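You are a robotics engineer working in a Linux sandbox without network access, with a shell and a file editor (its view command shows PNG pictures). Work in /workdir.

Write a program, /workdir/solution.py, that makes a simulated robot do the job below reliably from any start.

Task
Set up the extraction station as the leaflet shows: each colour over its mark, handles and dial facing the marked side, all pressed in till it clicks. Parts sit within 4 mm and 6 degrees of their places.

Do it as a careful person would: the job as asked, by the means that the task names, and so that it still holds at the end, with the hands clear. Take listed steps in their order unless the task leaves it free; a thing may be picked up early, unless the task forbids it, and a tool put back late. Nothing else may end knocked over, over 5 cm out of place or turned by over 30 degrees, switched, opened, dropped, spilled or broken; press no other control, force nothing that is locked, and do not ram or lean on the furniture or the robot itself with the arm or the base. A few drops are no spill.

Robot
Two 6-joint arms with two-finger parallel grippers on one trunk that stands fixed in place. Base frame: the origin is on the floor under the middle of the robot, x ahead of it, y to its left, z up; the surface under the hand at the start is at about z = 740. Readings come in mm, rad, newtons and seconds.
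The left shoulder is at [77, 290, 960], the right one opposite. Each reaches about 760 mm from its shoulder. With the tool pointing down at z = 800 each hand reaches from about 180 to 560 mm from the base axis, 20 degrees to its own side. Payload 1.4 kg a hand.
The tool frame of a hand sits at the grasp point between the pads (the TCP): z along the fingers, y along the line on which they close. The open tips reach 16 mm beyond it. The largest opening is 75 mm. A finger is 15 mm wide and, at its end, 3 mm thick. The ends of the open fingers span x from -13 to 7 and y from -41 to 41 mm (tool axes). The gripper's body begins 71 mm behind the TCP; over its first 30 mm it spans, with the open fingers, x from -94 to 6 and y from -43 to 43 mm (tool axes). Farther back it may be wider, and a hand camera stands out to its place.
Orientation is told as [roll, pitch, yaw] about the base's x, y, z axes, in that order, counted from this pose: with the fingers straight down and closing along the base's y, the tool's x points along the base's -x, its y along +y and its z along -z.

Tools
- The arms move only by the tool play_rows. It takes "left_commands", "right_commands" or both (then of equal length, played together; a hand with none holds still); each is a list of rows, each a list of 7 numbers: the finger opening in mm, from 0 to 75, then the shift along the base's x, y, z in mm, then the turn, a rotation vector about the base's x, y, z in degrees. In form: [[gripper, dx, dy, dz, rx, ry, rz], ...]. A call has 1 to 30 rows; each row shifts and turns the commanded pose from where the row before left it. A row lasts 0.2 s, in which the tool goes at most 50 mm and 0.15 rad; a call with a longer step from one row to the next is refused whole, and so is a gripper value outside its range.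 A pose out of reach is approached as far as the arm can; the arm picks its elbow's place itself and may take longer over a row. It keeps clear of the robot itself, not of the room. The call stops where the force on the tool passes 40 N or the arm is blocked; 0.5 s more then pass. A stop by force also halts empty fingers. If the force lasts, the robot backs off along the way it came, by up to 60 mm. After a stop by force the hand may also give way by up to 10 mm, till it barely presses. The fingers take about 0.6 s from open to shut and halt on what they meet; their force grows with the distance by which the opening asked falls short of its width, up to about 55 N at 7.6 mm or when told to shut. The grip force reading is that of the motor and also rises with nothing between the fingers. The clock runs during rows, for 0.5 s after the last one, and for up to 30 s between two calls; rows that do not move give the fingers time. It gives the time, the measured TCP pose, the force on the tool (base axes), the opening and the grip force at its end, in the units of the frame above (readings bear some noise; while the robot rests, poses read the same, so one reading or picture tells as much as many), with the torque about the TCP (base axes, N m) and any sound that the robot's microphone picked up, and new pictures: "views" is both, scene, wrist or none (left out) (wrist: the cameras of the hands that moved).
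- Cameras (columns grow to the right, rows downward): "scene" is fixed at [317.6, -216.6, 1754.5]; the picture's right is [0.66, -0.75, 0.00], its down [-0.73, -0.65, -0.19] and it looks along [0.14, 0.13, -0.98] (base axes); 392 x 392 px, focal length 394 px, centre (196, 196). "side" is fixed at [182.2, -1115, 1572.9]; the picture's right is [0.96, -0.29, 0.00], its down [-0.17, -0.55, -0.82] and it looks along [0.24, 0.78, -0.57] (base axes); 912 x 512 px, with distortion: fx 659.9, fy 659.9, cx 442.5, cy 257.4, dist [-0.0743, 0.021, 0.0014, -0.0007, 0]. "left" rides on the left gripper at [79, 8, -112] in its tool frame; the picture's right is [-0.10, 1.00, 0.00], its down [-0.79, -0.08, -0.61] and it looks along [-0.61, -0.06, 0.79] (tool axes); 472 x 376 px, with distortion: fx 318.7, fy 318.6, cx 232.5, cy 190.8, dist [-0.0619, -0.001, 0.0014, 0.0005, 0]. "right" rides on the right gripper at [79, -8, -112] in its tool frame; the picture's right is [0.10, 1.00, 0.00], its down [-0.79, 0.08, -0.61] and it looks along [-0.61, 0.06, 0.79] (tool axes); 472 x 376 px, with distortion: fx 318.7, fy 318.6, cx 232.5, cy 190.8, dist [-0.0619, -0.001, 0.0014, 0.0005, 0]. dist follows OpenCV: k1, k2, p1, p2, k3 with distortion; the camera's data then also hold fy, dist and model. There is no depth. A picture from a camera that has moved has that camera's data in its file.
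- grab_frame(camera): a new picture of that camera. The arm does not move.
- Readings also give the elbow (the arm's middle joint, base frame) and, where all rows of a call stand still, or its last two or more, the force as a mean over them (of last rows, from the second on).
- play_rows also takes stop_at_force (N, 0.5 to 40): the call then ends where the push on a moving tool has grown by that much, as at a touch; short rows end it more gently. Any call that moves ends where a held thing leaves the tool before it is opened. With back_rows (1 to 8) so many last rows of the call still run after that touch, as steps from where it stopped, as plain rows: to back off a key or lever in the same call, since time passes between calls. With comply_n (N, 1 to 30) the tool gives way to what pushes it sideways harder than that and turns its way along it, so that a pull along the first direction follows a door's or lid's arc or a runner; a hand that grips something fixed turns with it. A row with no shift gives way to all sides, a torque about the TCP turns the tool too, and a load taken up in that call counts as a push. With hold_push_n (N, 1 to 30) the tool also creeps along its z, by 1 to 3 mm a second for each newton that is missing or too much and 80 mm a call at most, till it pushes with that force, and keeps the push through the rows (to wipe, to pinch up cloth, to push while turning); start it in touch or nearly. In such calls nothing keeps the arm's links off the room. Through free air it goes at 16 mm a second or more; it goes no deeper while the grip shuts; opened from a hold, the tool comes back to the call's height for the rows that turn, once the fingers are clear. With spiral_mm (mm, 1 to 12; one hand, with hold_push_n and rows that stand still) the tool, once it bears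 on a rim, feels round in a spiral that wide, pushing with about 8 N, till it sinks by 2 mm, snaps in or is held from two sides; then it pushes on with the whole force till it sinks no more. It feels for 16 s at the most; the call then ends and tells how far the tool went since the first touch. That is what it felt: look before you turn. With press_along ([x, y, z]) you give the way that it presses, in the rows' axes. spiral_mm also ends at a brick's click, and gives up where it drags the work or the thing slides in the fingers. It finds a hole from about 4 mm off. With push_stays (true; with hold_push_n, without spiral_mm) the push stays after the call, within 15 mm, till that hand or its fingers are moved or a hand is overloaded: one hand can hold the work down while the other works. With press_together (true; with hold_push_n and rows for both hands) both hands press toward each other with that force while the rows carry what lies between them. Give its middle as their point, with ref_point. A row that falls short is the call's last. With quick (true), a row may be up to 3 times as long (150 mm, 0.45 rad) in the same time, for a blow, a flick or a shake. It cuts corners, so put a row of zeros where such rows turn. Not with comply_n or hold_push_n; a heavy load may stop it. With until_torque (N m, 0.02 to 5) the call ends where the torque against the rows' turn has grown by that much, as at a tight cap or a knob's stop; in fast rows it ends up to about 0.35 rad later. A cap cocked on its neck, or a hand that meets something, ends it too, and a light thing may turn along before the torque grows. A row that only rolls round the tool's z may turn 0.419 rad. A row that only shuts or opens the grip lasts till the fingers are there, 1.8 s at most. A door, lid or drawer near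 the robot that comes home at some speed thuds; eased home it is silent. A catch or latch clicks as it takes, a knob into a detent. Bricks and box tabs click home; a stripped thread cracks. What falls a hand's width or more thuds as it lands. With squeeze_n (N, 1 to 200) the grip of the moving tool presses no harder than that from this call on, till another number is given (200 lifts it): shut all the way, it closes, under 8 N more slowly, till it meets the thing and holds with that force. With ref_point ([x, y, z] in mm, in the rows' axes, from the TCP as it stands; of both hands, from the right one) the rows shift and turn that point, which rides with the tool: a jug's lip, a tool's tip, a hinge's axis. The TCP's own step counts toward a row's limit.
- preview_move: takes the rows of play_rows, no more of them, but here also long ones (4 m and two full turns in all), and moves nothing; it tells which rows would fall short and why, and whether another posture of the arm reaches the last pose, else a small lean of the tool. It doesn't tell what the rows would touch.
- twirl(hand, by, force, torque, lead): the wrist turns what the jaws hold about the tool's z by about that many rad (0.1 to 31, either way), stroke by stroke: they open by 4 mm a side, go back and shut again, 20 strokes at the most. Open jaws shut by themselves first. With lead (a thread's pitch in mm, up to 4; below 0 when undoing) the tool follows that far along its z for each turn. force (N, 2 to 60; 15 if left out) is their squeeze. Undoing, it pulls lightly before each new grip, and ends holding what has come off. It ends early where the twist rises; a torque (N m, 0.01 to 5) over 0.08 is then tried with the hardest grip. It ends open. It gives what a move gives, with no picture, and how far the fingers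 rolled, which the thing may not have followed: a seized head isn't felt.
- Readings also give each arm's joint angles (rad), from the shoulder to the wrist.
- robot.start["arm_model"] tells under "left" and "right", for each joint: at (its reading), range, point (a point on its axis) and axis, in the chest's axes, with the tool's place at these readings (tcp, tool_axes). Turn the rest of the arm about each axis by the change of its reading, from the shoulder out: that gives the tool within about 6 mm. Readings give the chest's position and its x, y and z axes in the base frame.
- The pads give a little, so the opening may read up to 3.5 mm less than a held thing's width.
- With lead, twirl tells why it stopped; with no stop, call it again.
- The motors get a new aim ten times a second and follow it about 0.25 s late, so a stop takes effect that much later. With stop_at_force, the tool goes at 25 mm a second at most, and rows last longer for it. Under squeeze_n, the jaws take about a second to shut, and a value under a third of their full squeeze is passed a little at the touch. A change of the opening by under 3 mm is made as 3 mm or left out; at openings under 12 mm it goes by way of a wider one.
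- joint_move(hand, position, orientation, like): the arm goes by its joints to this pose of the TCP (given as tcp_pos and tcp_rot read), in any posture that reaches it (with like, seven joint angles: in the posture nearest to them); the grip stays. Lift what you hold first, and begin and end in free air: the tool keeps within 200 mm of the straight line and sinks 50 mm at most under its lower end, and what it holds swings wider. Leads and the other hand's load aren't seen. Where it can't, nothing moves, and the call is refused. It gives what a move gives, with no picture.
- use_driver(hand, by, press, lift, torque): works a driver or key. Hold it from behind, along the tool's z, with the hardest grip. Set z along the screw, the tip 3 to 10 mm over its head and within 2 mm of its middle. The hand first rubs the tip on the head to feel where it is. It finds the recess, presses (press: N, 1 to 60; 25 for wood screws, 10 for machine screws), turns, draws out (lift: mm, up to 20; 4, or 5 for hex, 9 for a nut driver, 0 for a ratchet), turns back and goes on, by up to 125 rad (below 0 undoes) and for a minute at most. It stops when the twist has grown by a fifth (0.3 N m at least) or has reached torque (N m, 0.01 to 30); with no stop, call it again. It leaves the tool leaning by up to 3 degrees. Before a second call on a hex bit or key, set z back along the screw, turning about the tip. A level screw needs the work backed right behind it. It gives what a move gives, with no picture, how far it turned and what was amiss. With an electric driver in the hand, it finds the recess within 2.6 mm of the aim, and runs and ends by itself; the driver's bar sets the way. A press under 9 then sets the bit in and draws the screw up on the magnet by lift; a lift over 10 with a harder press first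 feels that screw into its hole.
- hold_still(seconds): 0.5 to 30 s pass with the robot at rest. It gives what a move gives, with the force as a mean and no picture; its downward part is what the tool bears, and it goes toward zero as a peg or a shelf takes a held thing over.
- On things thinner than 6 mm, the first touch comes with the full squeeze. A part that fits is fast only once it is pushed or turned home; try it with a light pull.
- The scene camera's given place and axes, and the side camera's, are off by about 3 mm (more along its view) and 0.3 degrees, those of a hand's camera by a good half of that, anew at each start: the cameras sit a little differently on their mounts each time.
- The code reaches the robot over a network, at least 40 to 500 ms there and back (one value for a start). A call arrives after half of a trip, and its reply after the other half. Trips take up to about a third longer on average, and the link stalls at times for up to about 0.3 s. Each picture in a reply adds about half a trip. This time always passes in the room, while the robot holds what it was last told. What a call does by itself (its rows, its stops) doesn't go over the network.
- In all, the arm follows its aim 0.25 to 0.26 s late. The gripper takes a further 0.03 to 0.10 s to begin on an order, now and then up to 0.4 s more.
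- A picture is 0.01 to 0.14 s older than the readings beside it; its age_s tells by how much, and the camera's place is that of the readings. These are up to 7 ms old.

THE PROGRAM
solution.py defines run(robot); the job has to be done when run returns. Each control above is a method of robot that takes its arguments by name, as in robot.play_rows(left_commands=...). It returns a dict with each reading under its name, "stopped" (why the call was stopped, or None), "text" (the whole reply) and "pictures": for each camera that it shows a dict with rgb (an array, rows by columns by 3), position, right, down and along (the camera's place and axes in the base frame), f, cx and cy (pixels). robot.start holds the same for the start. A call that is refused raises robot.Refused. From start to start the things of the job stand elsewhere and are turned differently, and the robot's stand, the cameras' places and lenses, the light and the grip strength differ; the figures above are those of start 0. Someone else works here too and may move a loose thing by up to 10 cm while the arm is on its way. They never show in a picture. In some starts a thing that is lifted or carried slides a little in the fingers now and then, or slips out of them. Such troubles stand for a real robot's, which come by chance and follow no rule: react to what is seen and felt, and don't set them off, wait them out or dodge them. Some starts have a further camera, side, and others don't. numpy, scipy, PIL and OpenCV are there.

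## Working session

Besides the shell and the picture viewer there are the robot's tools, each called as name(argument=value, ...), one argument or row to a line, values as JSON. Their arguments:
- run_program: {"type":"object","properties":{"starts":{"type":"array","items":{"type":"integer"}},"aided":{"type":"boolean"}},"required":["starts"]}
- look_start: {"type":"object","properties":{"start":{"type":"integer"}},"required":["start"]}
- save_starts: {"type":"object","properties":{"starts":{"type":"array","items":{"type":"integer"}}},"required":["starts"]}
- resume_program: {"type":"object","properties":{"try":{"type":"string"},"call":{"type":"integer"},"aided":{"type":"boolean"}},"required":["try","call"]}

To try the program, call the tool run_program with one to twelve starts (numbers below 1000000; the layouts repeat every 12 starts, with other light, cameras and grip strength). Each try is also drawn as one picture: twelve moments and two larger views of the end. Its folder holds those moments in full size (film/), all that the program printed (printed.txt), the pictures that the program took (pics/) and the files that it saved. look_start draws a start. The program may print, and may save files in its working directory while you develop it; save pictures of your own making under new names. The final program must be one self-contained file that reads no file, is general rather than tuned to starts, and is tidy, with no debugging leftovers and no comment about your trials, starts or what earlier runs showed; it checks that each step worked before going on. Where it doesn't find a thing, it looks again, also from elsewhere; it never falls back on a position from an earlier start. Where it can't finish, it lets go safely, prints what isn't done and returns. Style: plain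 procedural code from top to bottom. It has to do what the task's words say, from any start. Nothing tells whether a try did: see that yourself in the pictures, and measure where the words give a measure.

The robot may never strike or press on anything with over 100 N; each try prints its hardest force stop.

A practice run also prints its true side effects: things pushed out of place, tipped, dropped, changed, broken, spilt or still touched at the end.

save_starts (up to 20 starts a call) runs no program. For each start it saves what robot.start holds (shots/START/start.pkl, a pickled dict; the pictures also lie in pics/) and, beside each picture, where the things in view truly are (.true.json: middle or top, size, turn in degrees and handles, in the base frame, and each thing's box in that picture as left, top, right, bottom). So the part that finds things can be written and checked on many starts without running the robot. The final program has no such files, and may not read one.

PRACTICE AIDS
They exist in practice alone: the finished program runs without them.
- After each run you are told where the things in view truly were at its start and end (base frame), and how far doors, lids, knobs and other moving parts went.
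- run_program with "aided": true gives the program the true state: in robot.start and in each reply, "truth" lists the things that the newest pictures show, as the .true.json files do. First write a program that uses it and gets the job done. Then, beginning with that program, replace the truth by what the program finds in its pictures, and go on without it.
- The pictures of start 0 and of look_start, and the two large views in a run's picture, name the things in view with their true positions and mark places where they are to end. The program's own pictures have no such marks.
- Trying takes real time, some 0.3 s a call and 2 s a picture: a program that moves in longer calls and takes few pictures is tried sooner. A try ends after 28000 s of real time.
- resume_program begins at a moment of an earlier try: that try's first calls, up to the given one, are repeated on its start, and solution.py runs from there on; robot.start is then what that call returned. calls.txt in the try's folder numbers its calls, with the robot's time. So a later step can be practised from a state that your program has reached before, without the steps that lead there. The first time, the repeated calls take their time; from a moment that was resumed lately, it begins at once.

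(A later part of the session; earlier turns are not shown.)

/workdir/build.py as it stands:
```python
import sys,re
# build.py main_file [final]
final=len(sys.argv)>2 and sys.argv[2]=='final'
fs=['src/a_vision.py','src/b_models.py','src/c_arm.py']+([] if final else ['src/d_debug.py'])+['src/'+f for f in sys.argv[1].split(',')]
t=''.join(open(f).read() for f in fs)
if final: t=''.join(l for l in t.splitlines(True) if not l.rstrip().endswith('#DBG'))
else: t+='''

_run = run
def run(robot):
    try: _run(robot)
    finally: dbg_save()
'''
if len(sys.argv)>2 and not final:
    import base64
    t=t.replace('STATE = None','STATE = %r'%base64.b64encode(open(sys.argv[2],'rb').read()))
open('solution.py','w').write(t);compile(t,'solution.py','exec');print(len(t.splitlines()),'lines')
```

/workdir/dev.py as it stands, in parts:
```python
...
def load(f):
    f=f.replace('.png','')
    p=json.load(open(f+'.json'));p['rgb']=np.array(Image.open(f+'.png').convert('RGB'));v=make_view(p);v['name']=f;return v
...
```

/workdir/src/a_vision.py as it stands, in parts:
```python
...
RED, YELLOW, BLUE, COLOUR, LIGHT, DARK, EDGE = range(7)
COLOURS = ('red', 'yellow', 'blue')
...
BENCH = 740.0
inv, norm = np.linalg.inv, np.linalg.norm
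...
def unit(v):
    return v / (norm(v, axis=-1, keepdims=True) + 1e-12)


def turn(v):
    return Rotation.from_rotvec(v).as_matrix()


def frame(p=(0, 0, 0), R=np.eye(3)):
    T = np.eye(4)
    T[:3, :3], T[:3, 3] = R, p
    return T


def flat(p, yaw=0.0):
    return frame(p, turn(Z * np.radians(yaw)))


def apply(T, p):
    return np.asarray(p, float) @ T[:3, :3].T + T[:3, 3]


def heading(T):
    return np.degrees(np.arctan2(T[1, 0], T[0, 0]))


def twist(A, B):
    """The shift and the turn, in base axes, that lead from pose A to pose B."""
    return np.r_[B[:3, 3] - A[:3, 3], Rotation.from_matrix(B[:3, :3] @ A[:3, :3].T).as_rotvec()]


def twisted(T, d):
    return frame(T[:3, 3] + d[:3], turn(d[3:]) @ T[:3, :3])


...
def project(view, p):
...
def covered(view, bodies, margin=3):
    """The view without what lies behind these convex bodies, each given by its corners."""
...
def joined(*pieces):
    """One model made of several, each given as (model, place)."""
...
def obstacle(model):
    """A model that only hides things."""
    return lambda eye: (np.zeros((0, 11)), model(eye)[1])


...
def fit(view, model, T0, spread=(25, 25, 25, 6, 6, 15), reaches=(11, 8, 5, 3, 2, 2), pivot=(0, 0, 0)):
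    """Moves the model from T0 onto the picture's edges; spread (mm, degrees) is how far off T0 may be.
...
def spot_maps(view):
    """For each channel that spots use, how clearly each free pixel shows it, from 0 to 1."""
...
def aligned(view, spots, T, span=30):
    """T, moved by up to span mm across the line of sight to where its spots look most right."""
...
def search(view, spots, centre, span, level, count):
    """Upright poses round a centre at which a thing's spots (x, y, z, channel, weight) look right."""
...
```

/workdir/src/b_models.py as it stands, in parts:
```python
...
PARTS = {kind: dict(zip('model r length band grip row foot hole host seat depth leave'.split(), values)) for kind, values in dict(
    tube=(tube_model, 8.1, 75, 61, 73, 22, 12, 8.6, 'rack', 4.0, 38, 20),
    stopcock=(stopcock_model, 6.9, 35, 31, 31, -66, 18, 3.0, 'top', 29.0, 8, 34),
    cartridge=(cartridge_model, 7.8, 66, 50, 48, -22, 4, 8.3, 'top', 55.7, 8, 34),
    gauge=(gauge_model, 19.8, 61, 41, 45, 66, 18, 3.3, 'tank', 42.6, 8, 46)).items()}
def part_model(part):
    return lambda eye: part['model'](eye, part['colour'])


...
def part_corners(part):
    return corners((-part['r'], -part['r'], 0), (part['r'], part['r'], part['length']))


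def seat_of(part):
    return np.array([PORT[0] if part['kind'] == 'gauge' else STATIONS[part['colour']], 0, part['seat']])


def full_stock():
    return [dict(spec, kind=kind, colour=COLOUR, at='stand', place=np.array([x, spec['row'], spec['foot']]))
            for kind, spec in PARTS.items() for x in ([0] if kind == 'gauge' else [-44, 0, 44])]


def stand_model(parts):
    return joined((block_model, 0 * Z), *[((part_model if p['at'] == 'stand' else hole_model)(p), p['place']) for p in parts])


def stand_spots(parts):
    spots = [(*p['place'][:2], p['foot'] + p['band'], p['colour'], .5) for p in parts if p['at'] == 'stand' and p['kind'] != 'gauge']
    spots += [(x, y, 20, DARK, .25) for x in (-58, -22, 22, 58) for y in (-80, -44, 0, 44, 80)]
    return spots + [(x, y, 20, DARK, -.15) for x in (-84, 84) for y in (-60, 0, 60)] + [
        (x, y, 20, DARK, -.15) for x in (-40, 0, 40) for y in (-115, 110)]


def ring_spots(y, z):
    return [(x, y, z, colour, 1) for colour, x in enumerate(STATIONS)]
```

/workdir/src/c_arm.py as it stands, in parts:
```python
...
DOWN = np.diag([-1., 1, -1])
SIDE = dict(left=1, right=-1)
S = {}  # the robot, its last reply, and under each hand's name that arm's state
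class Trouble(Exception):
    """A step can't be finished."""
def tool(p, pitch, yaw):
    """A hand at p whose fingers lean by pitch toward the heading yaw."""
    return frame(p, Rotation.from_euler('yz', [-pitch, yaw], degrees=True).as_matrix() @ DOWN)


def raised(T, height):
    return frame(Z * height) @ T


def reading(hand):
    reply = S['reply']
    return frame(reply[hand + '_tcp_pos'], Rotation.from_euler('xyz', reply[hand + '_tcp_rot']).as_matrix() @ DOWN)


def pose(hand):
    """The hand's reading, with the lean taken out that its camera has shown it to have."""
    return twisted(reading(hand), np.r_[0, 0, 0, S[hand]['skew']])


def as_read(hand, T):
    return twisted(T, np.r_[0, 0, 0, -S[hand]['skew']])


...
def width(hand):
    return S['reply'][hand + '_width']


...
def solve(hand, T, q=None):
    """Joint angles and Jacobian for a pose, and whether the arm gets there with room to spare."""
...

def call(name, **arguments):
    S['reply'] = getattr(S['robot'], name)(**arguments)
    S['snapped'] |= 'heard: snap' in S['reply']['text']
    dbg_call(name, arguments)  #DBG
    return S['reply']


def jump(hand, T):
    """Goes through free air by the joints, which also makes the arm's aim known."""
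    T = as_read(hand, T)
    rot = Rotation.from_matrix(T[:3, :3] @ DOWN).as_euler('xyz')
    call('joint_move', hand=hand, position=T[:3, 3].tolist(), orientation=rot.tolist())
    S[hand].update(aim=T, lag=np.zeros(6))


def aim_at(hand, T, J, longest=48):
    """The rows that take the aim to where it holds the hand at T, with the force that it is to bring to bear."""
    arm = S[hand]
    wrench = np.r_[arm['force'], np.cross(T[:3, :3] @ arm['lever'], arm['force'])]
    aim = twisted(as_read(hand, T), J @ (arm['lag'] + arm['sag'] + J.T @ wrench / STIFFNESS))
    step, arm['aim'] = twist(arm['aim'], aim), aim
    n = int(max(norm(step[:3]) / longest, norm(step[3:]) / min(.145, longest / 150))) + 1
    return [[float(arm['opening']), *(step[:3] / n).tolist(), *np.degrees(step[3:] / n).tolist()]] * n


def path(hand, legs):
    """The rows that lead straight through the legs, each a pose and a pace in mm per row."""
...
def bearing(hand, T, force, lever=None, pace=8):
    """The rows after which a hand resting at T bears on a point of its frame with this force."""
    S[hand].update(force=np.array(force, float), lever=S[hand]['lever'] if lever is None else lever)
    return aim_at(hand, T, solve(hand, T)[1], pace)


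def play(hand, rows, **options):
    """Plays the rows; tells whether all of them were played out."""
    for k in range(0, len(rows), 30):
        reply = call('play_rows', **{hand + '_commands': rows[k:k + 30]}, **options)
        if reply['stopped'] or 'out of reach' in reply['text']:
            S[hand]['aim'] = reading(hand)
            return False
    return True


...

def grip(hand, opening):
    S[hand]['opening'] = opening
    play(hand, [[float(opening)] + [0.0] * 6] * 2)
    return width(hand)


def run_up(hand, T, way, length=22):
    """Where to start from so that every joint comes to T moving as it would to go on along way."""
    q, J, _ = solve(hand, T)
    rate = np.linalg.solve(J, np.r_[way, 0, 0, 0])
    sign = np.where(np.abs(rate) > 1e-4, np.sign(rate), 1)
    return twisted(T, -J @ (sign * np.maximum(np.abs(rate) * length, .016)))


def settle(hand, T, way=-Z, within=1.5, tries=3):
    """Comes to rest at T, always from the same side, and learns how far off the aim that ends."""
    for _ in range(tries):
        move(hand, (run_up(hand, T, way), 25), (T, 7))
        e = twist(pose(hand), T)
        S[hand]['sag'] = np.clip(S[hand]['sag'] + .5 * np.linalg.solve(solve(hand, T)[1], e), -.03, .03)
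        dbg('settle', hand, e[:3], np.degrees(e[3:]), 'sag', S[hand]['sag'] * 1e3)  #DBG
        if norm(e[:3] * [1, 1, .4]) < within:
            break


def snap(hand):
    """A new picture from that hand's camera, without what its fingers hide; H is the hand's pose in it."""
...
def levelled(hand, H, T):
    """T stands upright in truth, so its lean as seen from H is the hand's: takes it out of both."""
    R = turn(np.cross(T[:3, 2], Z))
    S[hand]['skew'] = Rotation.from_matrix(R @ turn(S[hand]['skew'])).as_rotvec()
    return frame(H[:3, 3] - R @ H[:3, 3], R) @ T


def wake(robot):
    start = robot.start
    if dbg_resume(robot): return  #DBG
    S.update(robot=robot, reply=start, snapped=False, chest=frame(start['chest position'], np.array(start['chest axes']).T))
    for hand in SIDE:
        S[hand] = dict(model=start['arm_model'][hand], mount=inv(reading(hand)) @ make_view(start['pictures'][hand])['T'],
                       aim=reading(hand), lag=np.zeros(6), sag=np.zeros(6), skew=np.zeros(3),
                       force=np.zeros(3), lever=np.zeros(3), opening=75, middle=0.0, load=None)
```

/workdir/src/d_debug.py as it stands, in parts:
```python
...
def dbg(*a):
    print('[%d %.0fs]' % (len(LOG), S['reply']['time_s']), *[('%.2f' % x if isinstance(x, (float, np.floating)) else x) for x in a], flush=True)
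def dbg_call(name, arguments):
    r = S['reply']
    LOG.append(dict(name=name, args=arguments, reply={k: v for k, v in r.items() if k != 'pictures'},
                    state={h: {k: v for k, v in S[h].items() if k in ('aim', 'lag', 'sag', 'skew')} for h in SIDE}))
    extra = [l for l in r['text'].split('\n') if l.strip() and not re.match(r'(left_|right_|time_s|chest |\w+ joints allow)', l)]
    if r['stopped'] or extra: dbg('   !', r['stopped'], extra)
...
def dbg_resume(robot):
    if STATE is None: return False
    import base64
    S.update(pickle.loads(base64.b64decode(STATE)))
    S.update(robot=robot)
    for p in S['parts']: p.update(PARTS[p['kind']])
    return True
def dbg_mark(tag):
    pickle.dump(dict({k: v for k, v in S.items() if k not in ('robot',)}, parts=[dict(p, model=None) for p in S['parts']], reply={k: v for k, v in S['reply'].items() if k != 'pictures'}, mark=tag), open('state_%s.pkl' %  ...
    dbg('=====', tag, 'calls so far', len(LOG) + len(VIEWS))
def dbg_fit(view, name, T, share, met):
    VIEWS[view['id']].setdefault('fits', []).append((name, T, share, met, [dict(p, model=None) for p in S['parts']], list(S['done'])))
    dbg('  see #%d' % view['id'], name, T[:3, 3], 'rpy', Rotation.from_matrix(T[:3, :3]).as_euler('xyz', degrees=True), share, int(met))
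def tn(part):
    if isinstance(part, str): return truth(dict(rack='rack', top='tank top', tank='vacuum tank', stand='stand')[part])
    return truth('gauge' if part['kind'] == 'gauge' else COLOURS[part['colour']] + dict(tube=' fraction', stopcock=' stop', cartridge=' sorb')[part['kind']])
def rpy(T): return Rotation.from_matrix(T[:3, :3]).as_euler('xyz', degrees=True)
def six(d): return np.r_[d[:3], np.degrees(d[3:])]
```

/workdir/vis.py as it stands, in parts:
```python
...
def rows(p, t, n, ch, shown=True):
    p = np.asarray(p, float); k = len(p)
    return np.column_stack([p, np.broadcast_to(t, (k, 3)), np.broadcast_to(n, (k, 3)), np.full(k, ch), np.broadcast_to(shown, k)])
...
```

```bash
cd /workdir; cp -r src src_v1; python3 - <<'E'
t=open('src/c_arm.py').read()
a=t.index("def call(name");b=t.index("def aim_at(")
t=t[:a]+'''def call(name, **arguments):
    try:
        S['reply'] = getattr(S['robot'], name)(**arguments)
    except S['robot'].Refused as refusal:
        raise Trouble('a move was refused (%s)' % refusal)
    S['snapped'] |= 'heard: snap' in S['reply']['text']
    dbg_call(name, arguments)  #DBG
    return S['reply']


def jump(hand, T):
    """Goes a short way by the joints, which also makes the arm's aim known."""
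    T = as_read(hand, T)
    rot = Rotation.from_matrix(T[:3, :3] @ DOWN).as_euler('xyz')
    call('joint_move', hand=hand, position=T[:3, 3].tolist(), orientation=rot.tolist(), like=list(S['reply'][hand + '_joint angles']))
    S[hand].update(aim=T, lag=np.zeros(6))


'''+t[b:]
a=t.index("def play(hand");b=t.index("def grip(hand")
t=t[:a]+'''def play(hand, rows):
    """Plays the rows, and sees to it that they were played out and that the hand still has its load."""
    arm = S[hand]
    for k in range(0, len(rows), 30):
        reply = call('play_rows', **{hand + '_commands': rows[k:k + 30]})
        halt = reply['stopped'] or 'out of reach' in reply['text'] and 'the %s hand fell short' % hand
        if halt or arm['load'] and width(hand) < arm['gripped'] - 4:
            arm.update(aim=reading(hand), lag=np.zeros(6))
            call('hold_still', seconds=.5)
            if arm['load'] and width(hand) < arm['gripped'] - 4:
                halt = 'it slipped out of the %s hand' % hand
                arm.update(load=None, force=0 * Z)
            jump(hand, pose(hand))
            raise Trouble(halt or 'the grip gave way')


def move(hand, *legs):
    play(hand, path(hand, legs))


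'''+t[b:]
t=t.replace('''    play(hand, [[float(opening)] + [0.0] * 6] * 2)
    return width(hand)
''','''    play(hand, [[float(opening)] + [0.0] * 6] * 2)
    S[hand]['gripped'] = width(hand)
''')
t=t.replace("-.03, .03)","-.015, .015)").replace("middle=0.0, load=None)","middle=0.0, load=None, gripped=0.0)")
open('src/c_arm.py','w').write(t)
E
cat > src/e_steps.py <<'E'


# ---------------------------------------------------------------- finding things

# For the rack and the top: the height at which it sits in the tank and how deep it goes in, where
# and from where it is gripped, its width there, its weight, and the room that the fingers take up.
BODIES = dict(rack=dict(seat=6.0, depth=86, point=(0, 0, 70), yaw=90, width=59, weight=2, cover=((-40, -8, 80), (40, 30, 150))),
              top=dict(seat=80.0, depth=12, point=(0, 0, 38), yaw=180, width=26, weight=3, cover=((-24, -20, 30), (10, 20, 110))))
LOOKOUTS = dict(right=[((330, -250, 960), 12, 0), ((450, -330, 940), 15, 0), ((420, -150, 940), 15, 0),
                       ((300, -330, 960), -12, 0), ((300, -130, 960), -12, 0)],
                left=[((340, 120, 960), 8, -10), ((430, 130, 950), 15, -10), ((330, 110, 980), 20, -65),
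                      ((320, 200, 960), -10, 0), ((400, 60, 985), 20, -45)])
PARKED = dict(right=tool((300, -380, 960), 0, 0), left=tool((310, 190, 975), 15, -30))
CRUISE = BENCH + 190


def label(thing):
    if isinstance(thing, str):
        return thing
    return thing['kind'] if thing['kind'] == 'gauge' else '%s %s' % (COLOURS[thing['colour']], thing['kind'])


def model_of(name):
    """The thing's model and spots as far as it has been built up or emptied."""
    if name == 'stand':
        return stand_model(S['parts']), stand_spots(S['parts'])
    pieces = [(part_model(p), seat_of(p)) for p in S['parts'] if p['at'] == name]
    if name == 'tank':
        spots = ring_spots(-42, 16) + [(113, 0, 48, YELLOW, 1), (-98, 0, 32, YELLOW, .5)]
        if 'rack' in S['done']:
            pieces.append((obstacle(rack_model), BODIES['rack']['seat'] * Z))
        if 'top' in S['done']:
            pieces.append((model_of('top')[0], BODIES['top']['seat'] * Z))
        return joined((tank_model, 0 * Z), *pieces), spots
    if S['right']['load'] == name:
        pieces.append((lambda eye: (np.zeros((0, 11)), [BODIES[name]['cover']]), 0 * Z))
    model, z = (rack_model, 42) if name == 'rack' else (top_model, 37)
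    return joined((model, 0 * Z), *pieces), ring_spots(0, z)


def spot(view, name, guess=None, wide=True):
    """The thing's pose in this picture, or None."""
    model, spots = model_of(name)

    def candidates():
        if guess is not None:
            yield guess
            yield aligned(view, spots, guess)
            yield from search(view, spots, guess[:3, 3], 50, guess[2, 3], 4)
        if wide:
            yield from search(view, spots, (480, -100), 400, BENCH if guess is None else guess[2, 3], 10)

    for T0 in candidates():
        T, share, met = fit(view, model, T0)
        if .3 < share < .9:
            T, share, met = fit(view, model, T)
        if share > .6 and met > 70 and T[2, 2] > .975:
            dbg_fit(view, name, T, share, met)  #DBG
            return T
    dbg('  no', name, 'in #%d' % view['id'])  #DBG
    return None


def enter(name, T):
    """Puts a thing on the map, with all that sits in one place with it."""
    levels = dict(tank=0.0, **{body: BODIES[body]['seat'] for body in BODIES if body in S['done']})
    S['map'][name] = T
    if name in levels:
        S['map'].update({other: raised(T, level - levels[name]) for other, level in levels.items()})


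def follow(view, part):
    """Keeps track of how the part lies between the fingers, in which it may have slid or swung."""
    tilt = .7 if part['kind'] == 'tube' else 2
    pivot = apply(inv(part['held']), 0 * Z)

    def refit(slide, swing):
        R = turn(np.radians(swing) * X)
        T0 = view['H'] @ part['held'] @ frame(pivot - R @ pivot + slide * Z, R)
        return fit(view, part_model(part), T0, (.5, .5, 3, tilt, tilt / 2, 3), (6, 4, 2, 2), pivot)

    T, share, met = refit(0, 0)
    if met < .8 * part['met']:
        other = max((refit(slide, swing) for slide in (4, 0, -4, -8, -12) for swing in (-8, 0, 8)), key=lambda f: f[2])
        T, share, met = other if other[2] > 1.15 * met else (T, share, met)
    dbg_fit(view, (part['kind'], part['colour']), T, share, met)  #DBG
    dbg('   follow', six(twist(np.eye(4), inv(view['H'] @ part['held']) @ T)), width('left'), tn(part))  #DBG
    if share > .4:
        part.update(held=inv(view['H']) @ T, met=met)


def look(hand, name):
    """Looks from where the hand is and enters the thing in the map; gives the view if it was seen."""
    view, part = snap(hand), S[hand]['load']
    if isinstance(part, dict):
        follow(view, part)
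        view = covered(view, [apply(view['H'] @ part['held'], part_corners(part))])
    T = spot(view, name, S['map'].get(name))
    if T is None:
        return None
    if name == 'tank' and 'top' in S['done']:
        port, share, met = fit(view, port_model, T, (2, 2, .3, .1, .1, .1), (4, 3, 2, 2))
        dbg_fit(view, 'port', port, share, met)  #DBG
        T = port if share > .6 else T
    enter(name, levelled(hand, view['H'], T))
    return dict(view, found=T)


def locate(hand, name):
    """Finds the thing from where the hand is, else from one lookout after the other."""
    view = look(hand, name)
    for p, pitch, yaw in LOOKOUTS[hand]:
        if view is None:
            travel(hand, tool(p, pitch, yaw), 960)
            view = look(hand, name)
    if view is None:
        raise Trouble('the %s is nowhere to be seen' % name)
    return view


def read_colours(view):
    """Gives the parts in the stand their colours; tells whether the picture left no doubt."""
    hues, sure = spot_maps(view), True
    for kind in ('tube', 'stopcock', 'cartridge'):
        row, seen = [p for p in S['parts'] if p['kind'] == kind], []
        for part in row:
            centre = apply(view['found'], part['place'] + part['band'] * Z)
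            front = centre + part['r'] * unit((view['T'][:3, 3] - centre) * [1, 1, 0])
            u, v = project(view, front + np.outer(np.linspace(-2, 3, 6), Z)).T
            seen.append([map_coordinates(hues[colour], [v, u], order=1).mean() for colour in range(3)])
        ranked = sorted((np.array(seen)[range(3), order].sum(), order) for order in permutations(range(3)))
        dbg(kind, ranked[-2:])  #DBG
        sure &= ranked[-1][0] - ranked[-2][0] > .7
        for part, colour in zip(row, ranked[-1][1]):
            part['colour'] = colour
    return sure


def survey():
    for hand in SIDE:
        jump(hand, tool(*LOOKOUTS[hand][0]))
    for p, pitch, yaw in LOOKOUTS['left']:
        travel('left', tool(p, pitch, yaw))
        S['parts'] = full_stock()
        view = look('left', 'stand')
        if view is not None and read_colours(view):
            break
    else:
        S['parts'] = []
        raise Trouble('the parts in the stand cannot be made out')
    for name in ('rack', 'tank', 'top'):
        locate('right', name)


def watch():
    """Puts the left hand where it sees the whole tank from its marked side, and looks."""
    tank = S['map']['tank']
    yaw = np.clip(heading(tank) % -360 + 85, -85, -40)
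    if not S['left']['load']:
        S['left']['opening'] = 75
    travel('left', tool(apply(flat((*tank[:2, 3], BENCH + 235), yaw), -210 * X), 34, yaw), 960)
    return locate('left', 'tank')


# ---------------------------------------------------------------- taking hold and letting go

def before_top(T):
    """T, moved out over the tank's marked side if it is where the cartridges stand in the way."""
    x, y, _ = apply(inv(S['map']['tank']), T[:3, 3])
    return frame(S['map']['tank'][:3, 1] * (-70 - y)) @ T if abs(x) < 150 and -70 < y < 60 else T


def travel(hand, T, height=0.0, pace=35):
    """Goes to T, up first and down last, no lower on the way than the lower end or this height."""
    here = pose(hand)
    top = max(height, min(here[2, 3], T[2, 3]))
    ends = [raised(end, max(top - end[2, 3], 0)) for end in (here, T)]
    if hand == 'left' and 'top' in S['done'] and norm(twist(here, T)[:2]) > 30:
        ends[1:1] = [before_top(end) for end in ends]
    stops = [here, *ends, T]
    move(hand, *[(b, pace) for a, b in zip(stops, stops[1:]) if norm(twist(a, b) * [1, 1, 1, 99, 99, 99]) > .01])


def grasp_pose(hand, point, yaw, pitches, stops):
    """How to hold the hand, in a thing's frame, to take it at point and bring it to all these poses."""
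    for pitch in pitches:
        G = tool(point, pitch, yaw)
        if all(solve(hand, T @ G)[2] for T in stops):
            return G
    return None


def approach(hand, name, choose, opening, clear, back=0, within=12):
    """Brings the open fingers to the grasp that choose gives, looking anew till the thing is where it was thought."""
    height = CRUISE if hand == 'left' else 900
    for _ in range(6):
        G = choose(S['map'][name])
        if G is None:
            raise Trouble('the %s is out of reach' % name)
        hover = frame(Z * clear + back * unit(G[:3, 0] * [1, 1, 0])) @ G
        S[hand]['opening'] = opening
        travel(hand, S['map'][name] @ hover, height)
        locate(hand, name)
        off = twist(pose(hand), S['map'][name] @ hover)
        dbg('approach', name, 'pitch', np.degrees(np.arccos(-G[2, 2])), 'off', six(off))  #DBG
        if norm(off * [1, 1, .5, 100, 100, 100]) < within:
            goal = S['map'][name] @ G
            over = raised(goal, clear - 12)
            move(hand, (run_up(hand, over, -Z, 12), 25), (over, 8), (goal, 8))
            dbg('  at grasp', twist(pose(hand), goal)[:3])  #DBG
            return G
        height = 0 if norm(off[:3]) < 25 else 900
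    raise Trouble('the hand does not get over the %s' % name)


def take_hold(hand, thing, size):
    """Shuts the fingers; if they meet something of the right width, that is the hand's load from now on."""
    opening = S[hand]['opening']
    grip(hand, 0)
    dbg('grip', label(thing), width(hand), tn(thing))  #DBG
    if not size - 4.5 < width(hand) < size + 3:
        let_go(hand, opening, 55)
        raise Trouble('the fingers missed the %s' % label(thing))
    S[hand]['load'] = thing


def let_go(hand, opening, lift):
    """Takes all force off the hand, opens it and draws it straight up."""
    here = pose(hand)
    S[hand].update(lag=S[hand]['lag'] / 2, load=None)
    play(hand, bearing(hand, here, 0 * Z))
    grip(hand, opening)
    move(hand, (raised(here, min(lift, 25)), 8), (raised(here, lift), 20))


# ---------------------------------------------------------------- tank, rack and top

WORKPLACES = [flat((x, y, BENCH), -158) for x, y in ((405, -90), (405, -72), (405, -108), (388, -90), (388, -60))]
FOOTPRINTS = dict(tank=((-108, -42), (125, 42)), rack=((-77, -34), (77, 34)), top=((-85, -43), (85, 43)), stand=((-66, -88), (66, 88)))


def room(name, T):
    """The gap between the thing, if it stood at T, and the nearest other thing."""
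    low, high = FOOTPRINTS[name]
    points = apply(T, [(x, y, 0) for x in np.linspace(low[0], high[0], 16) for y in np.linspace(low[1], high[1], 5)])
    gaps = []
    for other in set(FOOTPRINTS) - {name, *S['done']}:
        local = apply(inv(S['map'][other]), points)[:, :2]
        gaps.append(norm(local - np.clip(local, *FOOTPRINTS[other]), axis=1).min())
    return min(gaps)


def tank_is_handy():
    offsets = [twist(S['map']['tank'], place) for place in WORKPLACES[:3]]
    return any(norm(off[:2]) < 35 and abs(off[5]) < .2 for off in offsets)


def place_tank():
    """Carries the tank by its end wall to where both hands reach it."""
    for _ in range(4):
        if tank_is_handy():
            watch()
            if tank_is_handy():
                return
        travel('left', PARKED['left'], 960)
        goal = max(WORKPLACES, key=lambda T: min(room('tank', T), 30))

        def lift(T):
            return 30 if min(room('tank', twisted(T, k * twist(T, goal))) for k in np.linspace(0, 1, 12)) > 15 else 105

        approach('right', 'tank', lambda T: grasp_pose('right', (81, 0, 80), 90, range(10, 60, 5), [T, raised(T, max(lift(T), 45))]), 30, 45, 50, 12)
        take_hold('right', 'tank', 6)
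        here, tank = pose('right'), S['map']['tank']
        S['right']['held'] = inv(here) @ tank
        end, height = raised(goal, tank[2, 3] - BENCH) @ inv(tank) @ here, lift(tank)
        dbg('tank goal', goal[:2, 3], 'lift', height)  #DBG
        play('right', bearing('right', here, (8 if 'rack' in S['done'] else 6) * Z, apply(S['right']['held'], (8, 0, 40))) + path('right', [
            (raised(here, 20), 8), (raised(here, height), 15), (raised(end, height), 20)]))
        set_down(end)
        travel('right', PARKED['right'] if 'rack' in S['done'] else tool(*LOOKOUTS['right'][0]), 900)
    raise Trouble('the tank does not come within reach of both hands')


def set_down(end):
    """The right hand stands its load on the bench, which it reaches at the pose end."""
    name = S['right']['load']
    move('right', (raised(end, 20), 10), (end, 5))
    play('right', bearing('right', pose('right'), -2 * Z))
    T = pose('right') @ S['right']['held']
    enter(name, flat(T[:3, 3], heading(T)))
    let_go('right', 30 if name == 'tank' else 75, 60)
    dbg('set down', name, tn(name))  #DBG


def put_down():
    """Frees the right hand: its load goes to a clear place on the bench."""
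    name, held = S['right']['load'], S['right']['held']
    level, T = S['map'][name][2, 3], pose('right') @ held
    if name == 'tank':
        places = [flat((*T[:2, 3], level), heading(T))] + [raised(place, level - BENCH) for place in WORKPLACES]
    else:
        level = min(level, BENCH + 5)
        places = [flat((x, y, level), -95) for x, y in ((440, -370), (480, -330), (340, -370), (470, -260))]
    end = max(places, key=lambda place: min(room(name, place), 30)) @ inv(held)
    travel('right', raised(end, 110), pose('right')[2, 3], 20)
    set_down(end)


def body_grasp(name, T):
    spec = BODIES[name]
    over = raised(S['map']['tank'], spec['seat'] + spec['depth'] + 25)
    return grasp_pose('right', spec['point'], spec['yaw'], range(0, 35, 10) if name == 'rack' else (0, 10), [T, raised(T, 110), over])


def draw_near():
    """Hooks the open fingers behind the top's bar and slides it to where the hand can take it from above."""
    G = approach('right', 'top', lambda T: grasp_pose('right', (0, 22, 36), 90, range(10, 65, 5), [T, raised(T, 40)]), 75, 40, 20)
    goal = flat((485, -335, S['map']['top'][2, 3]), -110)
    S['right'].update(force=np.array([-2, 0, -1.5]), lever=16 * Z)
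    move('right', (goal @ G, 10))
    dbg('drawn', tn('top'), six(twist(pose('right'), goal @ G)))  #DBG
    S['right']['force'] = 0 * Z
    move('right', (frame((8, 0, 10)) @ goal @ G, 8), (frame((8, 0, 50)) @ goal @ G, 15), (frame((-60, 0, 110)) @ goal @ G, 25))
    S['map']['top'] = goal
    locate('right', 'top')


def take_body(name):
    """Lifts the rack or the top."""
    spec = BODIES[name]
    for _ in range(3):
        if name == 'top' and body_grasp(name, frame(15 * X) @ S['map'][name]) is None:
            draw_near()
    G = approach('right', name, lambda T: body_grasp(name, T), min(spec['width'] + 24, 75), 45)
    take_hold('right', name, spec['width'])
    here = pose('right')
    S['right'].update(force=spec['weight'] * Z, lever=apply(inv(G), 20 * Z), held=inv(G))
    move('right', (raised(here, 20), 8), (raised(here, 110 if here[2, 3] < CRUISE - 90 else 50), 20))


def seen_in_tank(name, height):
    """The body's pose in the tank's frame, as the left hand sees the two together."""
    view = look('left', 'tank') or watch()
    if not tank_is_handy():
        raise Trouble('the tank has been moved')
    T = spot(view, name, view['found'] @ frame(height * Z), False)
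    if T is None:
        raise Trouble('the %s cannot be made out at the tank' % name)
    dbg('rel', (inv(view['found']) @ T)[:3, 3], rpy(inv(view['found']) @ T), tn(name), tn('tank'))  #DBG
    return inv(view['found']) @ T


def is_seated(name, seen):
    """The camera looks down across the tank, so an error of distance shows as lower and farther back."""
    off = twist(frame(BODIES[name]['seat'] * Z), seen)
    return abs(off[2] + .6 * off[1]) < 4 and norm(off[:2]) < 6 and norm(off[3:]) < .06


def wiggle(hand, T, radius):
    """Circles about T, so that what rests on a rim finds its way in."""
    move(hand, *[(frame(radius * min(k / 8, 1) * turn(k * np.pi / 4 * Z) @ X) @ T, 7) for k in range(1, 17)], (T, 7))


def lower_body(name):
    """The right hand lowers the rack or the top into the tank, guided by the left hand's camera."""
    spec, arm = BODIES[name], S['right']
    tank, gap = S['map']['tank'], spec['depth'] + 18
    over = raised(tank, spec['seat'] + gap + 15) @ inv(arm['held'])
    travel('right', over, over[2, 3], 25)
    for shift in (1.2, 3, -.8, 4.5, 1.2, -2.5):
        seat = frame((0, shift, spec['seat']))
        for _ in range(4):
            view = snap('right')
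            T, share, met = fit(view, model_of(name)[0], view['H'] @ arm['held'], (6, 6, 6, 5, 5, 5), pivot=spec['point'])
            dbg_fit(view, name, T, share, met)  #DBG
            if share > .6:
                dbg('held', six(twist(arm['held'], inv(view['H']) @ T)))  #DBG
                arm['held'] = inv(view['H']) @ T
            settle('right', raised(tank @ seat @ inv(arm['held']), gap), tries=2)
            seen = seen_in_tank(name, spec['seat'] + gap)
            tank = levelled('right', pose('right'), pose('right') @ arm['held'] @ inv(seen))
            gap = spec['depth'] + 8
            if norm(twist(raised(seat, gap), seen) * [1, 1, .2, 60, 60, 80]) < 2.5:
                break
        end = tank @ seat @ inv(arm['held'])
        hover, entry = raised(end, gap), raised(end, max(spec['depth'] - 16, 0))
        move('right', (run_up('right', hover, -Z), 25), (hover, 7), (entry, 6))
        dbg('entry', six(twist(entry, pose('right'))), tn(name))  #DBG
        if name == 'top' or pose('right')[2, 3] > entry[2, 3] + 6:
            arm['force'] = -Z
            wiggle('right', entry, 6)
        if pose('right')[2, 3] < entry[2, 3] + 8:
            move('right', (end, 7))
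            play('right', bearing('right', pose('right'), -5 * Z))
            dbg('down', six(twist(end, pose('right'))))  #DBG
            if is_seated(name, seen_in_tank(name, spec['seat'] + pose('right')[2, 3] - end[2, 3])):
                return
        arm['force'] = spec['weight'] * Z
        move('right', (raised(pose('right'), hover[2, 3] + 5 - pose('right')[2, 3]), 8))
    raise Trouble('the %s does not go into the tank' % name)


def fit_body(name):
    place_tank()
    take_body(name)
    lower_body(name)
    S['map'][name] = pose('right') @ S['right']['held']
    let_go('right', min(BODIES[name]['width'] + 24, 75), 80)
    travel('right', PARKED['right'])
    if not is_seated(name, seen_in_tank(name, BODIES[name]['seat'])):
        raise Trouble('the %s sits askew' % name)
    S['done'].append(name)
    enter('tank', S['map']['tank'])


# ---------------------------------------------------------------- tubes, stopcocks, cartridges and gauge

def place_in(part, host):
    return frame(part['place'] if host == 'stand' else seat_of(part))


def seated_hand(part, host):
    return S['map'][host] @ place_in(part, host) @ inv(part['held'])


def part_grasp(part, stand):
    home, seat = stand @ frame(part['place']), S['map'][part['host']] @ frame(seat_of(part))
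    stops = [home, raised(home, 100 - part['foot']), seat, raised(seat, max(CRUISE - part['grip'] - seat[2, 3], 45))]
    G = grasp_pose('left', part['grip'] * Z, 90, range(15, 50, 5), stops)
    return None if G is None else frame(part['place']) @ G


def take_part(part):
    """Draws the part out of the stand and notes how it lies in the hand."""
    G = approach('left', 'stand', lambda T: part_grasp(part, T), 2 * part['r'] + 22, 45, 0, 6)
    take_hold('left', part, 2 * part['r'])
    view = snap('left')
    stand = spot(view, 'stand', S['map']['stand'], False)
    T0 = (view['H'] @ inv(G) if stand is None else stand) @ frame(part['place'])
    T, share, met = fit(view, part_model(part), T0, (1, .5, .7, .7, 3, 5), (5, 3, 2, 2), 8 * Z)
    dbg_fit(view, (part['kind'], part['colour']), T, share, met)  #DBG
    part.update(held=inv(view['H']) @ (T if share > .5 else T0), met=met, at='hand')
    middle = apply(part['held'], part['grip'] * Z)[1]
    dbg('  held', six(twist(frame(-part['place']) @ G, inv(part['held']))), 'middle', middle, S['left']['middle'])  #DBG
    S['left']['middle'] += .7 * middle
    part['held'] = frame(-.7 * middle * Y) @ part['held']
    here = pose('left')
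    move('left', (raised(here, 30 - part['foot']), 6), (raised(here, 100 - part['foot']), 20))


def press(part, goal, clicks):
    """Pushes harder step by step; tells whether the part has gone home."""
    for force in (5, 10, 13, 16, 19, 22, 26) if clicks else (3, 6):
        short = pose('left')[2, 3] - goal[2, 3]
        if S['snapped'] or short < -7 or force > 16 and short > 3:
            break
        play('left', bearing('left', raised(goal, min(short, 3)), -force * Z, apply(part['held'], part['grip'] * Z)))
        dbg('  push', force, six(twist(goal, pose('left'))), tn(part), tn('tank') if part['kind'] == 'gauge' else '', S['reply']['left_ft_force'])  #DBG
    return S['snapped'] if clicks else abs(pose('left')[2, 3] - goal[2, 3]) < 4


def insert(part, host):
    """Sets the part that the left hand holds into its place at the station, or back into the stand."""
    gap = (26 - part['foot'] if host == 'stand' else part['depth']) + 7
    over = seated_hand(part, host)
    over = raised(over, max(CRUISE - over[2, 3], 15))
    travel('left', before_top(over), CRUISE, 30)
    locate('left', host)
    if host == 'rack' and not tank_is_handy():
        raise Trouble('the tank has been moved')
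    travel('left', raised(seated_hand(part, host), gap + (22 if part['kind'] == 'gauge' else 8)), pose('left')[2, 3], 20)
    for shift in (0, 1.5, -1.5, 3, -3):
        for _ in range(4):
            locate('left', host)
            hover = raised(seated_hand(part, host), gap)
            off = twist(pose('left'), hover)
            dbg('  hover off', six(off))  #DBG
            if norm(off[:2]) > 20:
                raise Trouble('the %s has been moved' % host)
            if norm(off * [1, 1, .4, 50, 50, 30]) < 2:
                break
            settle('left', hover, tries=1)
        goal = frame(shift * S['map'][host][:3, 1]) @ seated_hand(part, host)
        hover, S['snapped'] = raised(goal, gap), False
        move('left', (run_up('left', hover, -Z), 25), (hover, 7), (raised(hover, -13), 5), (goal, 6))
        dbg('  down', six(twist(goal, pose('left'))), tn(part))  #DBG
        if press(part, goal, host in ('top', 'tank')):
            part['at'] = host
            let_go('left', part['leave'], 45)
            return
        play('left', bearing('left', pose('left'), 0 * Z))
        move('left', (raised(hover, 5), 6))
    raise Trouble('the %s does not go home' % label(part))


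def sits(view, part, host):
    """Whether a view in which the host was found shows the part in its place there."""
    T0 = view['found'] @ place_in(part, host)
    T, share, met = fit(view, part_model(part), T0, (1, 1, 4, 1, 1, 8), (6, 4, 2, 2))
    off = twist(T0, T)
    dbg_fit(view, (part['kind'], part['colour']), T, share, met)  #DBG
    dbg('  sits', label(part), six(off), share, tn(part), tn(host))  #DBG
    return share > .35 and norm(off[:3]) < 4 and norm(off[3:]) < np.radians(6)


def fit_part(part):
    if part['host'] == 'rack' and not tank_is_handy():
        place_tank()
    if part['at'] == 'hand' and not S['left']['load']:
        raise Trouble('it is lost')
    if part['at'] == 'stand':
        take_part(part)
    if part['at'] == 'hand':
        insert(part, part['host'])
    if not sits(locate('left', part['host']), part, part['host']):
        dbg('  NOT SEEN SITTING')  #DBG


# ---------------------------------------------------------------- the job

def back_off():
    """Draws the hands straight up and puts back what they hold."""
    for hand in SIDE:
        here = pose(hand)
        if S[hand]['load'] != 'tank' and here[2, 3] < CRUISE + 25:
            S[hand]['force'] = np.maximum(S[hand]['force'], 0) * Z
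            move(hand, (raised(here, max(CRUISE - here[2, 3], 30)), 10))
    if S['right']['load']:
        put_down()
    travel('right', PARKED['right'], 900)
    if S['left']['load']:
        insert(S['left']['load'], 'stand')


def carry_out(step, *arguments):
    """Tries a step up to four times; tells whether it worked."""
    for _ in range(4):
        try:
            step(*arguments)
            return True
        except Trouble as trouble:
            print('Trouble%s: %s.' % (''.join(' with the ' + label(thing) for thing in arguments), trouble))
        try:
            back_off()
        except Trouble as trouble:
            print('Trouble in backing off: %s.' % trouble)
    return False


def run(robot):
    wake(robot)
    if 'mark' not in S or not S['parts']: S.update(map={}, parts=[], done=[])  #DBG
    S.update(map={}, parts=[], done=[])  #FINAL
    if not S['parts'] and not carry_out(survey):
        return
    steps = []
    for kind in ('rack', 'tube', 'top', 'stopcock', 'cartridge', 'gauge'):
        steps += [kind] if kind in BODIES else sorted((p for p in S['parts'] if p['kind'] == kind), key=lambda p: -p['colour'])
    while steps and (dbg_skip(steps[0]) or carry_out(fit_body if isinstance(steps[0], str) else fit_part, steps[0])):
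        dbg_mark(label(steps[0]).replace(' ', '_'))  #DBG
        steps.pop(0)
    print('left to do', [label(s) for s in steps])
    view = watch()
    for part in S['parts']:
        sits(dict(view, found=view['found'] @ inv(S['map']['tank']) @ S['map'][part['host']]), part, part['host'])
E
cat >> src/d_debug.py <<'E'
def dbg_skip(step): return step in S['done'] if isinstance(step, str) else step['at'] == step['host']
E
python3 - <<'E'
t=open('/workdir/build.py').read()
t=t.replace("if final: t=","if not final: t=''.join(l for l in t.splitlines(True) if not l.rstrip().endswith('#FINAL'))\nt=t.replace('  #FINAL','')\nif final: t=")
open('/workdir/build.py','w').write(t)
t=open('/workdir/src/d_debug.py').read()
t=t.replace("""    for p in S['parts']: p.update(PARTS[p['kind']])
""","""    for p in S['parts']: p.update(PARTS[p['kind']])
    for h in SIDE:
        if isinstance(S[h]['load'], dict): S[h]['load'] = [p for p in S['parts'] if p['at'] == 'hand'][0]
""")
open('/workdir/src/d_debug.py','w').write(t)
E
python3 build.py e_steps.py
```

```text
1263 lines
```

```bash
cd /workdir; sed -i "s/((405, -90), (405, -72), (405, -108), (388, -90), (388, -60))\]/XX/; s/^WORKPLACES = .*/WORKPLACES = [flat((405, y, BENCH), -158) for y in (-90, -75, -105, -60, -120)]/; s/for place in WORKPLACES\[:3\]\]/for place in WORKPLACES]/" src/e_steps.py; grep -n WORKPLACES src/e_steps.py; python3 build.py e_steps.py
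```

```text
238:WORKPLACES = [flat((405, y, BENCH), -158) for y in (-90, -75, -105, -60, -120)]
254:    offsets = [twist(S['map']['tank'], place) for place in WORKPLACES]
266:        goal = max(WORKPLACES, key=lambda T: min(room('tank', T), 30))
300:        places = [flat((*T[:2, 3], level), heading(T))] + [raised(place, level - BENCH) for place in WORKPLACES]
1263 lines
```

run_program(
  starts=[5],
  aided=true,
)

```text
start 5: the program ran to its end; ended at 617 s after 387 calls; force stops 0; side effects: sp gauge is still touched; picture: runs/019_start5/film.png
truly, at the start (base frame, mm): vacuum tank middle [571.0, -95.0, 786.0], turned -110.0 degrees; collecting rack middle [385.0, -264.0, 780.0], turned -64.0 degrees; tank top middle [606.0, -342.0, 758.0], turned -86.0 degrees; red fraction tube middle [478.0, 137.0, 789.0], turned -88.0 degrees; yellow fraction tube middle [480.0, 93.0, 789.0], turned -88.0 degrees; blue fraction tube middle [477.0, 181.0, 789.0], turned -88.0 degrees; vacuum gauge middle [522.0, 138.0, 788.0], turned -88.0 degrees; red stopcock middle [387.0, 91.0, 775.0], turned -88.0 degrees; red sorbent cartridge middle [436.0, 92.0, 777.0], turned -88.0 degrees; yellow stopcock middle [385.0, 179.0, 775.0], turned -88.0 degrees; yellow sorbent cartridge middle [434.0, 136.0, 777.0], turned -88.0 degrees; blue stopcock middle [386.0, 135.0, 775.0], turned -88.0 degrees; blue sorbent cartridge middle [433.0, 180.0, 777.0], turned -88.0 degrees; stator middle [430.0, 347.0, 751.0], turned -90.0 degrees; cartridge stand middle [456.0, 137.0, 753.0], turned -88.0 degrees; knurled ring nut middle [440.0, 269.0, 765.0], turned -90.0 degrees
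truly, at the end (base frame, mm): vacuum tank middle [389.0, -101.0, 786.0], turned -161.0 degrees; collecting rack middle [395.0, -99.0, 786.0], turned -161.0 degrees; tank top middle [397.0, -99.0, 838.0], turned -161.0 degrees; red fraction tube middle [441.0, -83.0, 787.0], turned -161.0 degrees; yellow fraction tube middle [395.0, -99.0, 787.0], turned -161.0 degrees; blue fraction tube middle [350.0, -114.0, 787.0], turned -160.0 degrees; vacuum gauge middle [352.0, 101.0, 952.0], turned -165.0 degrees; red stopcock middle [441.0, -79.0, 867.0], turned -159.0 degrees; red sorbent cartridge middle [442.0, -84.0, 909.0], turned -163.0 degrees; yellow stopcock middle [395.0, -95.0, 867.0], turned -162.0 degrees; yellow sorbent cartridge middle [397.0, -99.0, 909.0], turned -160.0 degrees; blue stopcock middle [350.0, -110.0, 867.0], turned -158.0 degrees; blue sorbent cartridge middle [351.0, -114.0, 909.0], turned -161.0 degrees; cartridge stand middle [455.0, 139.0, 753.0], turned -89.0 degrees; knurled ring nut middle [440.0, 269.0, 765.0], turned -90.0 degrees; stator middle [430.0, 347.0, 751.0], turned -90.0 degrees
6
[259 617s]    follow [-0.1  0.2 -0.   0.2  0.   0.2] 38.60 [([352.0, 101.0, 952.0], -165.0, 18)]
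[259 617s]   see #127 tank [ 402.6 -100.   742.8] rpy [  -0.6   -0.  -158.9] 0.90 216
[259 617s]   see #127 port [ 402.7 -100.4  742.7] rpy [  -0.6   -0.  -158.9] 0.84 41
[259 617s]   see #127 ('tube', 2) [ 358.  -117.8  752.7] rpy [  -0.6   -0.  -158.9] 0.00 0
[259 617s]   sits blue tube [0. 0. 0. 0. 0. 0.] 0.00 [([350.0, -114.0, 787.0], -160.0, 0)] [([395.0, -99.0, 786.0], -161.0, 0)]
[259 617s]   see #127 ('tube', 0) [447.5 -83.3 752.7] rpy [  -0.6   -0.  -158.9] 0.00 0
[259 617s]   sits red tube [0. 0. 0. 0. 0. 0.] 0.00 [([441.0, -83.0, 787.0], -161.0, 0)] [([395.0, -99.0, 786.0], -161.0, 0)]
[259 617s]   see #127 ('tube', 1) [ 402.8 -100.5  752.7] rpy [  -0.6   -0.  -158.9] 0.00 0
[259 617s]   sits yellow tube [0. 0. 0. 0. 0. 0.] 0.00 [([395.0, -99.0, 787.0], -161.0, 0)] [([395.0, -99.0, 786.0], -161.0, 0)]
[259 617s]   see #127 ('stopcock', 1) [ 403.1 -101.5  851.7] rpy [  -0.6   -0.  -158.9] 0.00 0
[259 617s]   sits yellow stopcock [0. 0. 0. 0. 0. 0.] 0.00 [([395.0, -95.0, 867.0], -162.0, 0)] [([397.0, -99.0, 838.0], -161.0, 0)]
[259 617s]   see #127 ('stopcock', 2) [ 358.3 -118.7  851.7] rpy [  -0.6   -0.  -158.9] 0.00 0
[259 617s]   sits blue stopcock [0. 0. 0. 0. 0. 0.] 0.00 [([350.0, -110.0, 867.0], -158.0, 0)] [([397.0, -99.0, 838.0], -161.0, 0)]
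[259 617s]   see #127 ('stopcock', 0) [447.9 -84.2 851.7] rpy [  -0.6   -0.  -158.9] 0.00 0
[259 617s]   sits red stopcock [0. 0. 0. 0. 0. 0.] 0.00 [([441.0, -79.0, 867.0], -159.0, 0)] [([397.0, -99.0, 838.0], -161.0, 0)]
[259 617s]   see #127 ('cartridge', 2) [ 358.4 -119.   878.4] rpy [  -0.6   -0.  -158.9] 0.00 0
[259 617s]   sits blue cartridge [0. 0. 0. 0. 0. 0.] 0.00 [([351.0, -114.0, 909.0], -161.0, 0)] [([397.0, -99.0, 838.0], -161.0, 0)]
[259 617s]   see #127 ('cartridge', 1) [ 403.2 -101.7  878.4] rpy [  -0.6   -0.  -158.9] 0.00 0
[259 617s]   sits yellow cartridge [0. 0. 0. 0. 0. 0.] 0.00 [([397.0, -99.0, 909.0], -160.0, 0)] [([397.0, -99.0, 838.0], -161.0, 0)]
[259 617s]   see #127 ('cartridge', 0) [448.  -84.4 878.4] rpy [  -0.6   -0.  -158.9] 0.00 0
[259 617s]   sits red cartridge [0. 0. 0. 0. 0. 0.] 0.00 [([442.0, -84.0, 909.0], -163.0, 0)] [([397.0, -99.0, 838.0], -161.0, 0)]
[259 617s]   see #127 ('gauge', 3) [ 297.4 -141.5  785.3] rpy [  -0.6   -0.  -158.9] 0.00 0
[259 617s]   sits gauge [0. 0. 0. 0. 0. 0.] 0.00 [([352.0, 101.0, 952.0], -165.0, 18)] [([389.0, -101.0, 786.0], -161.0, 0)]
```

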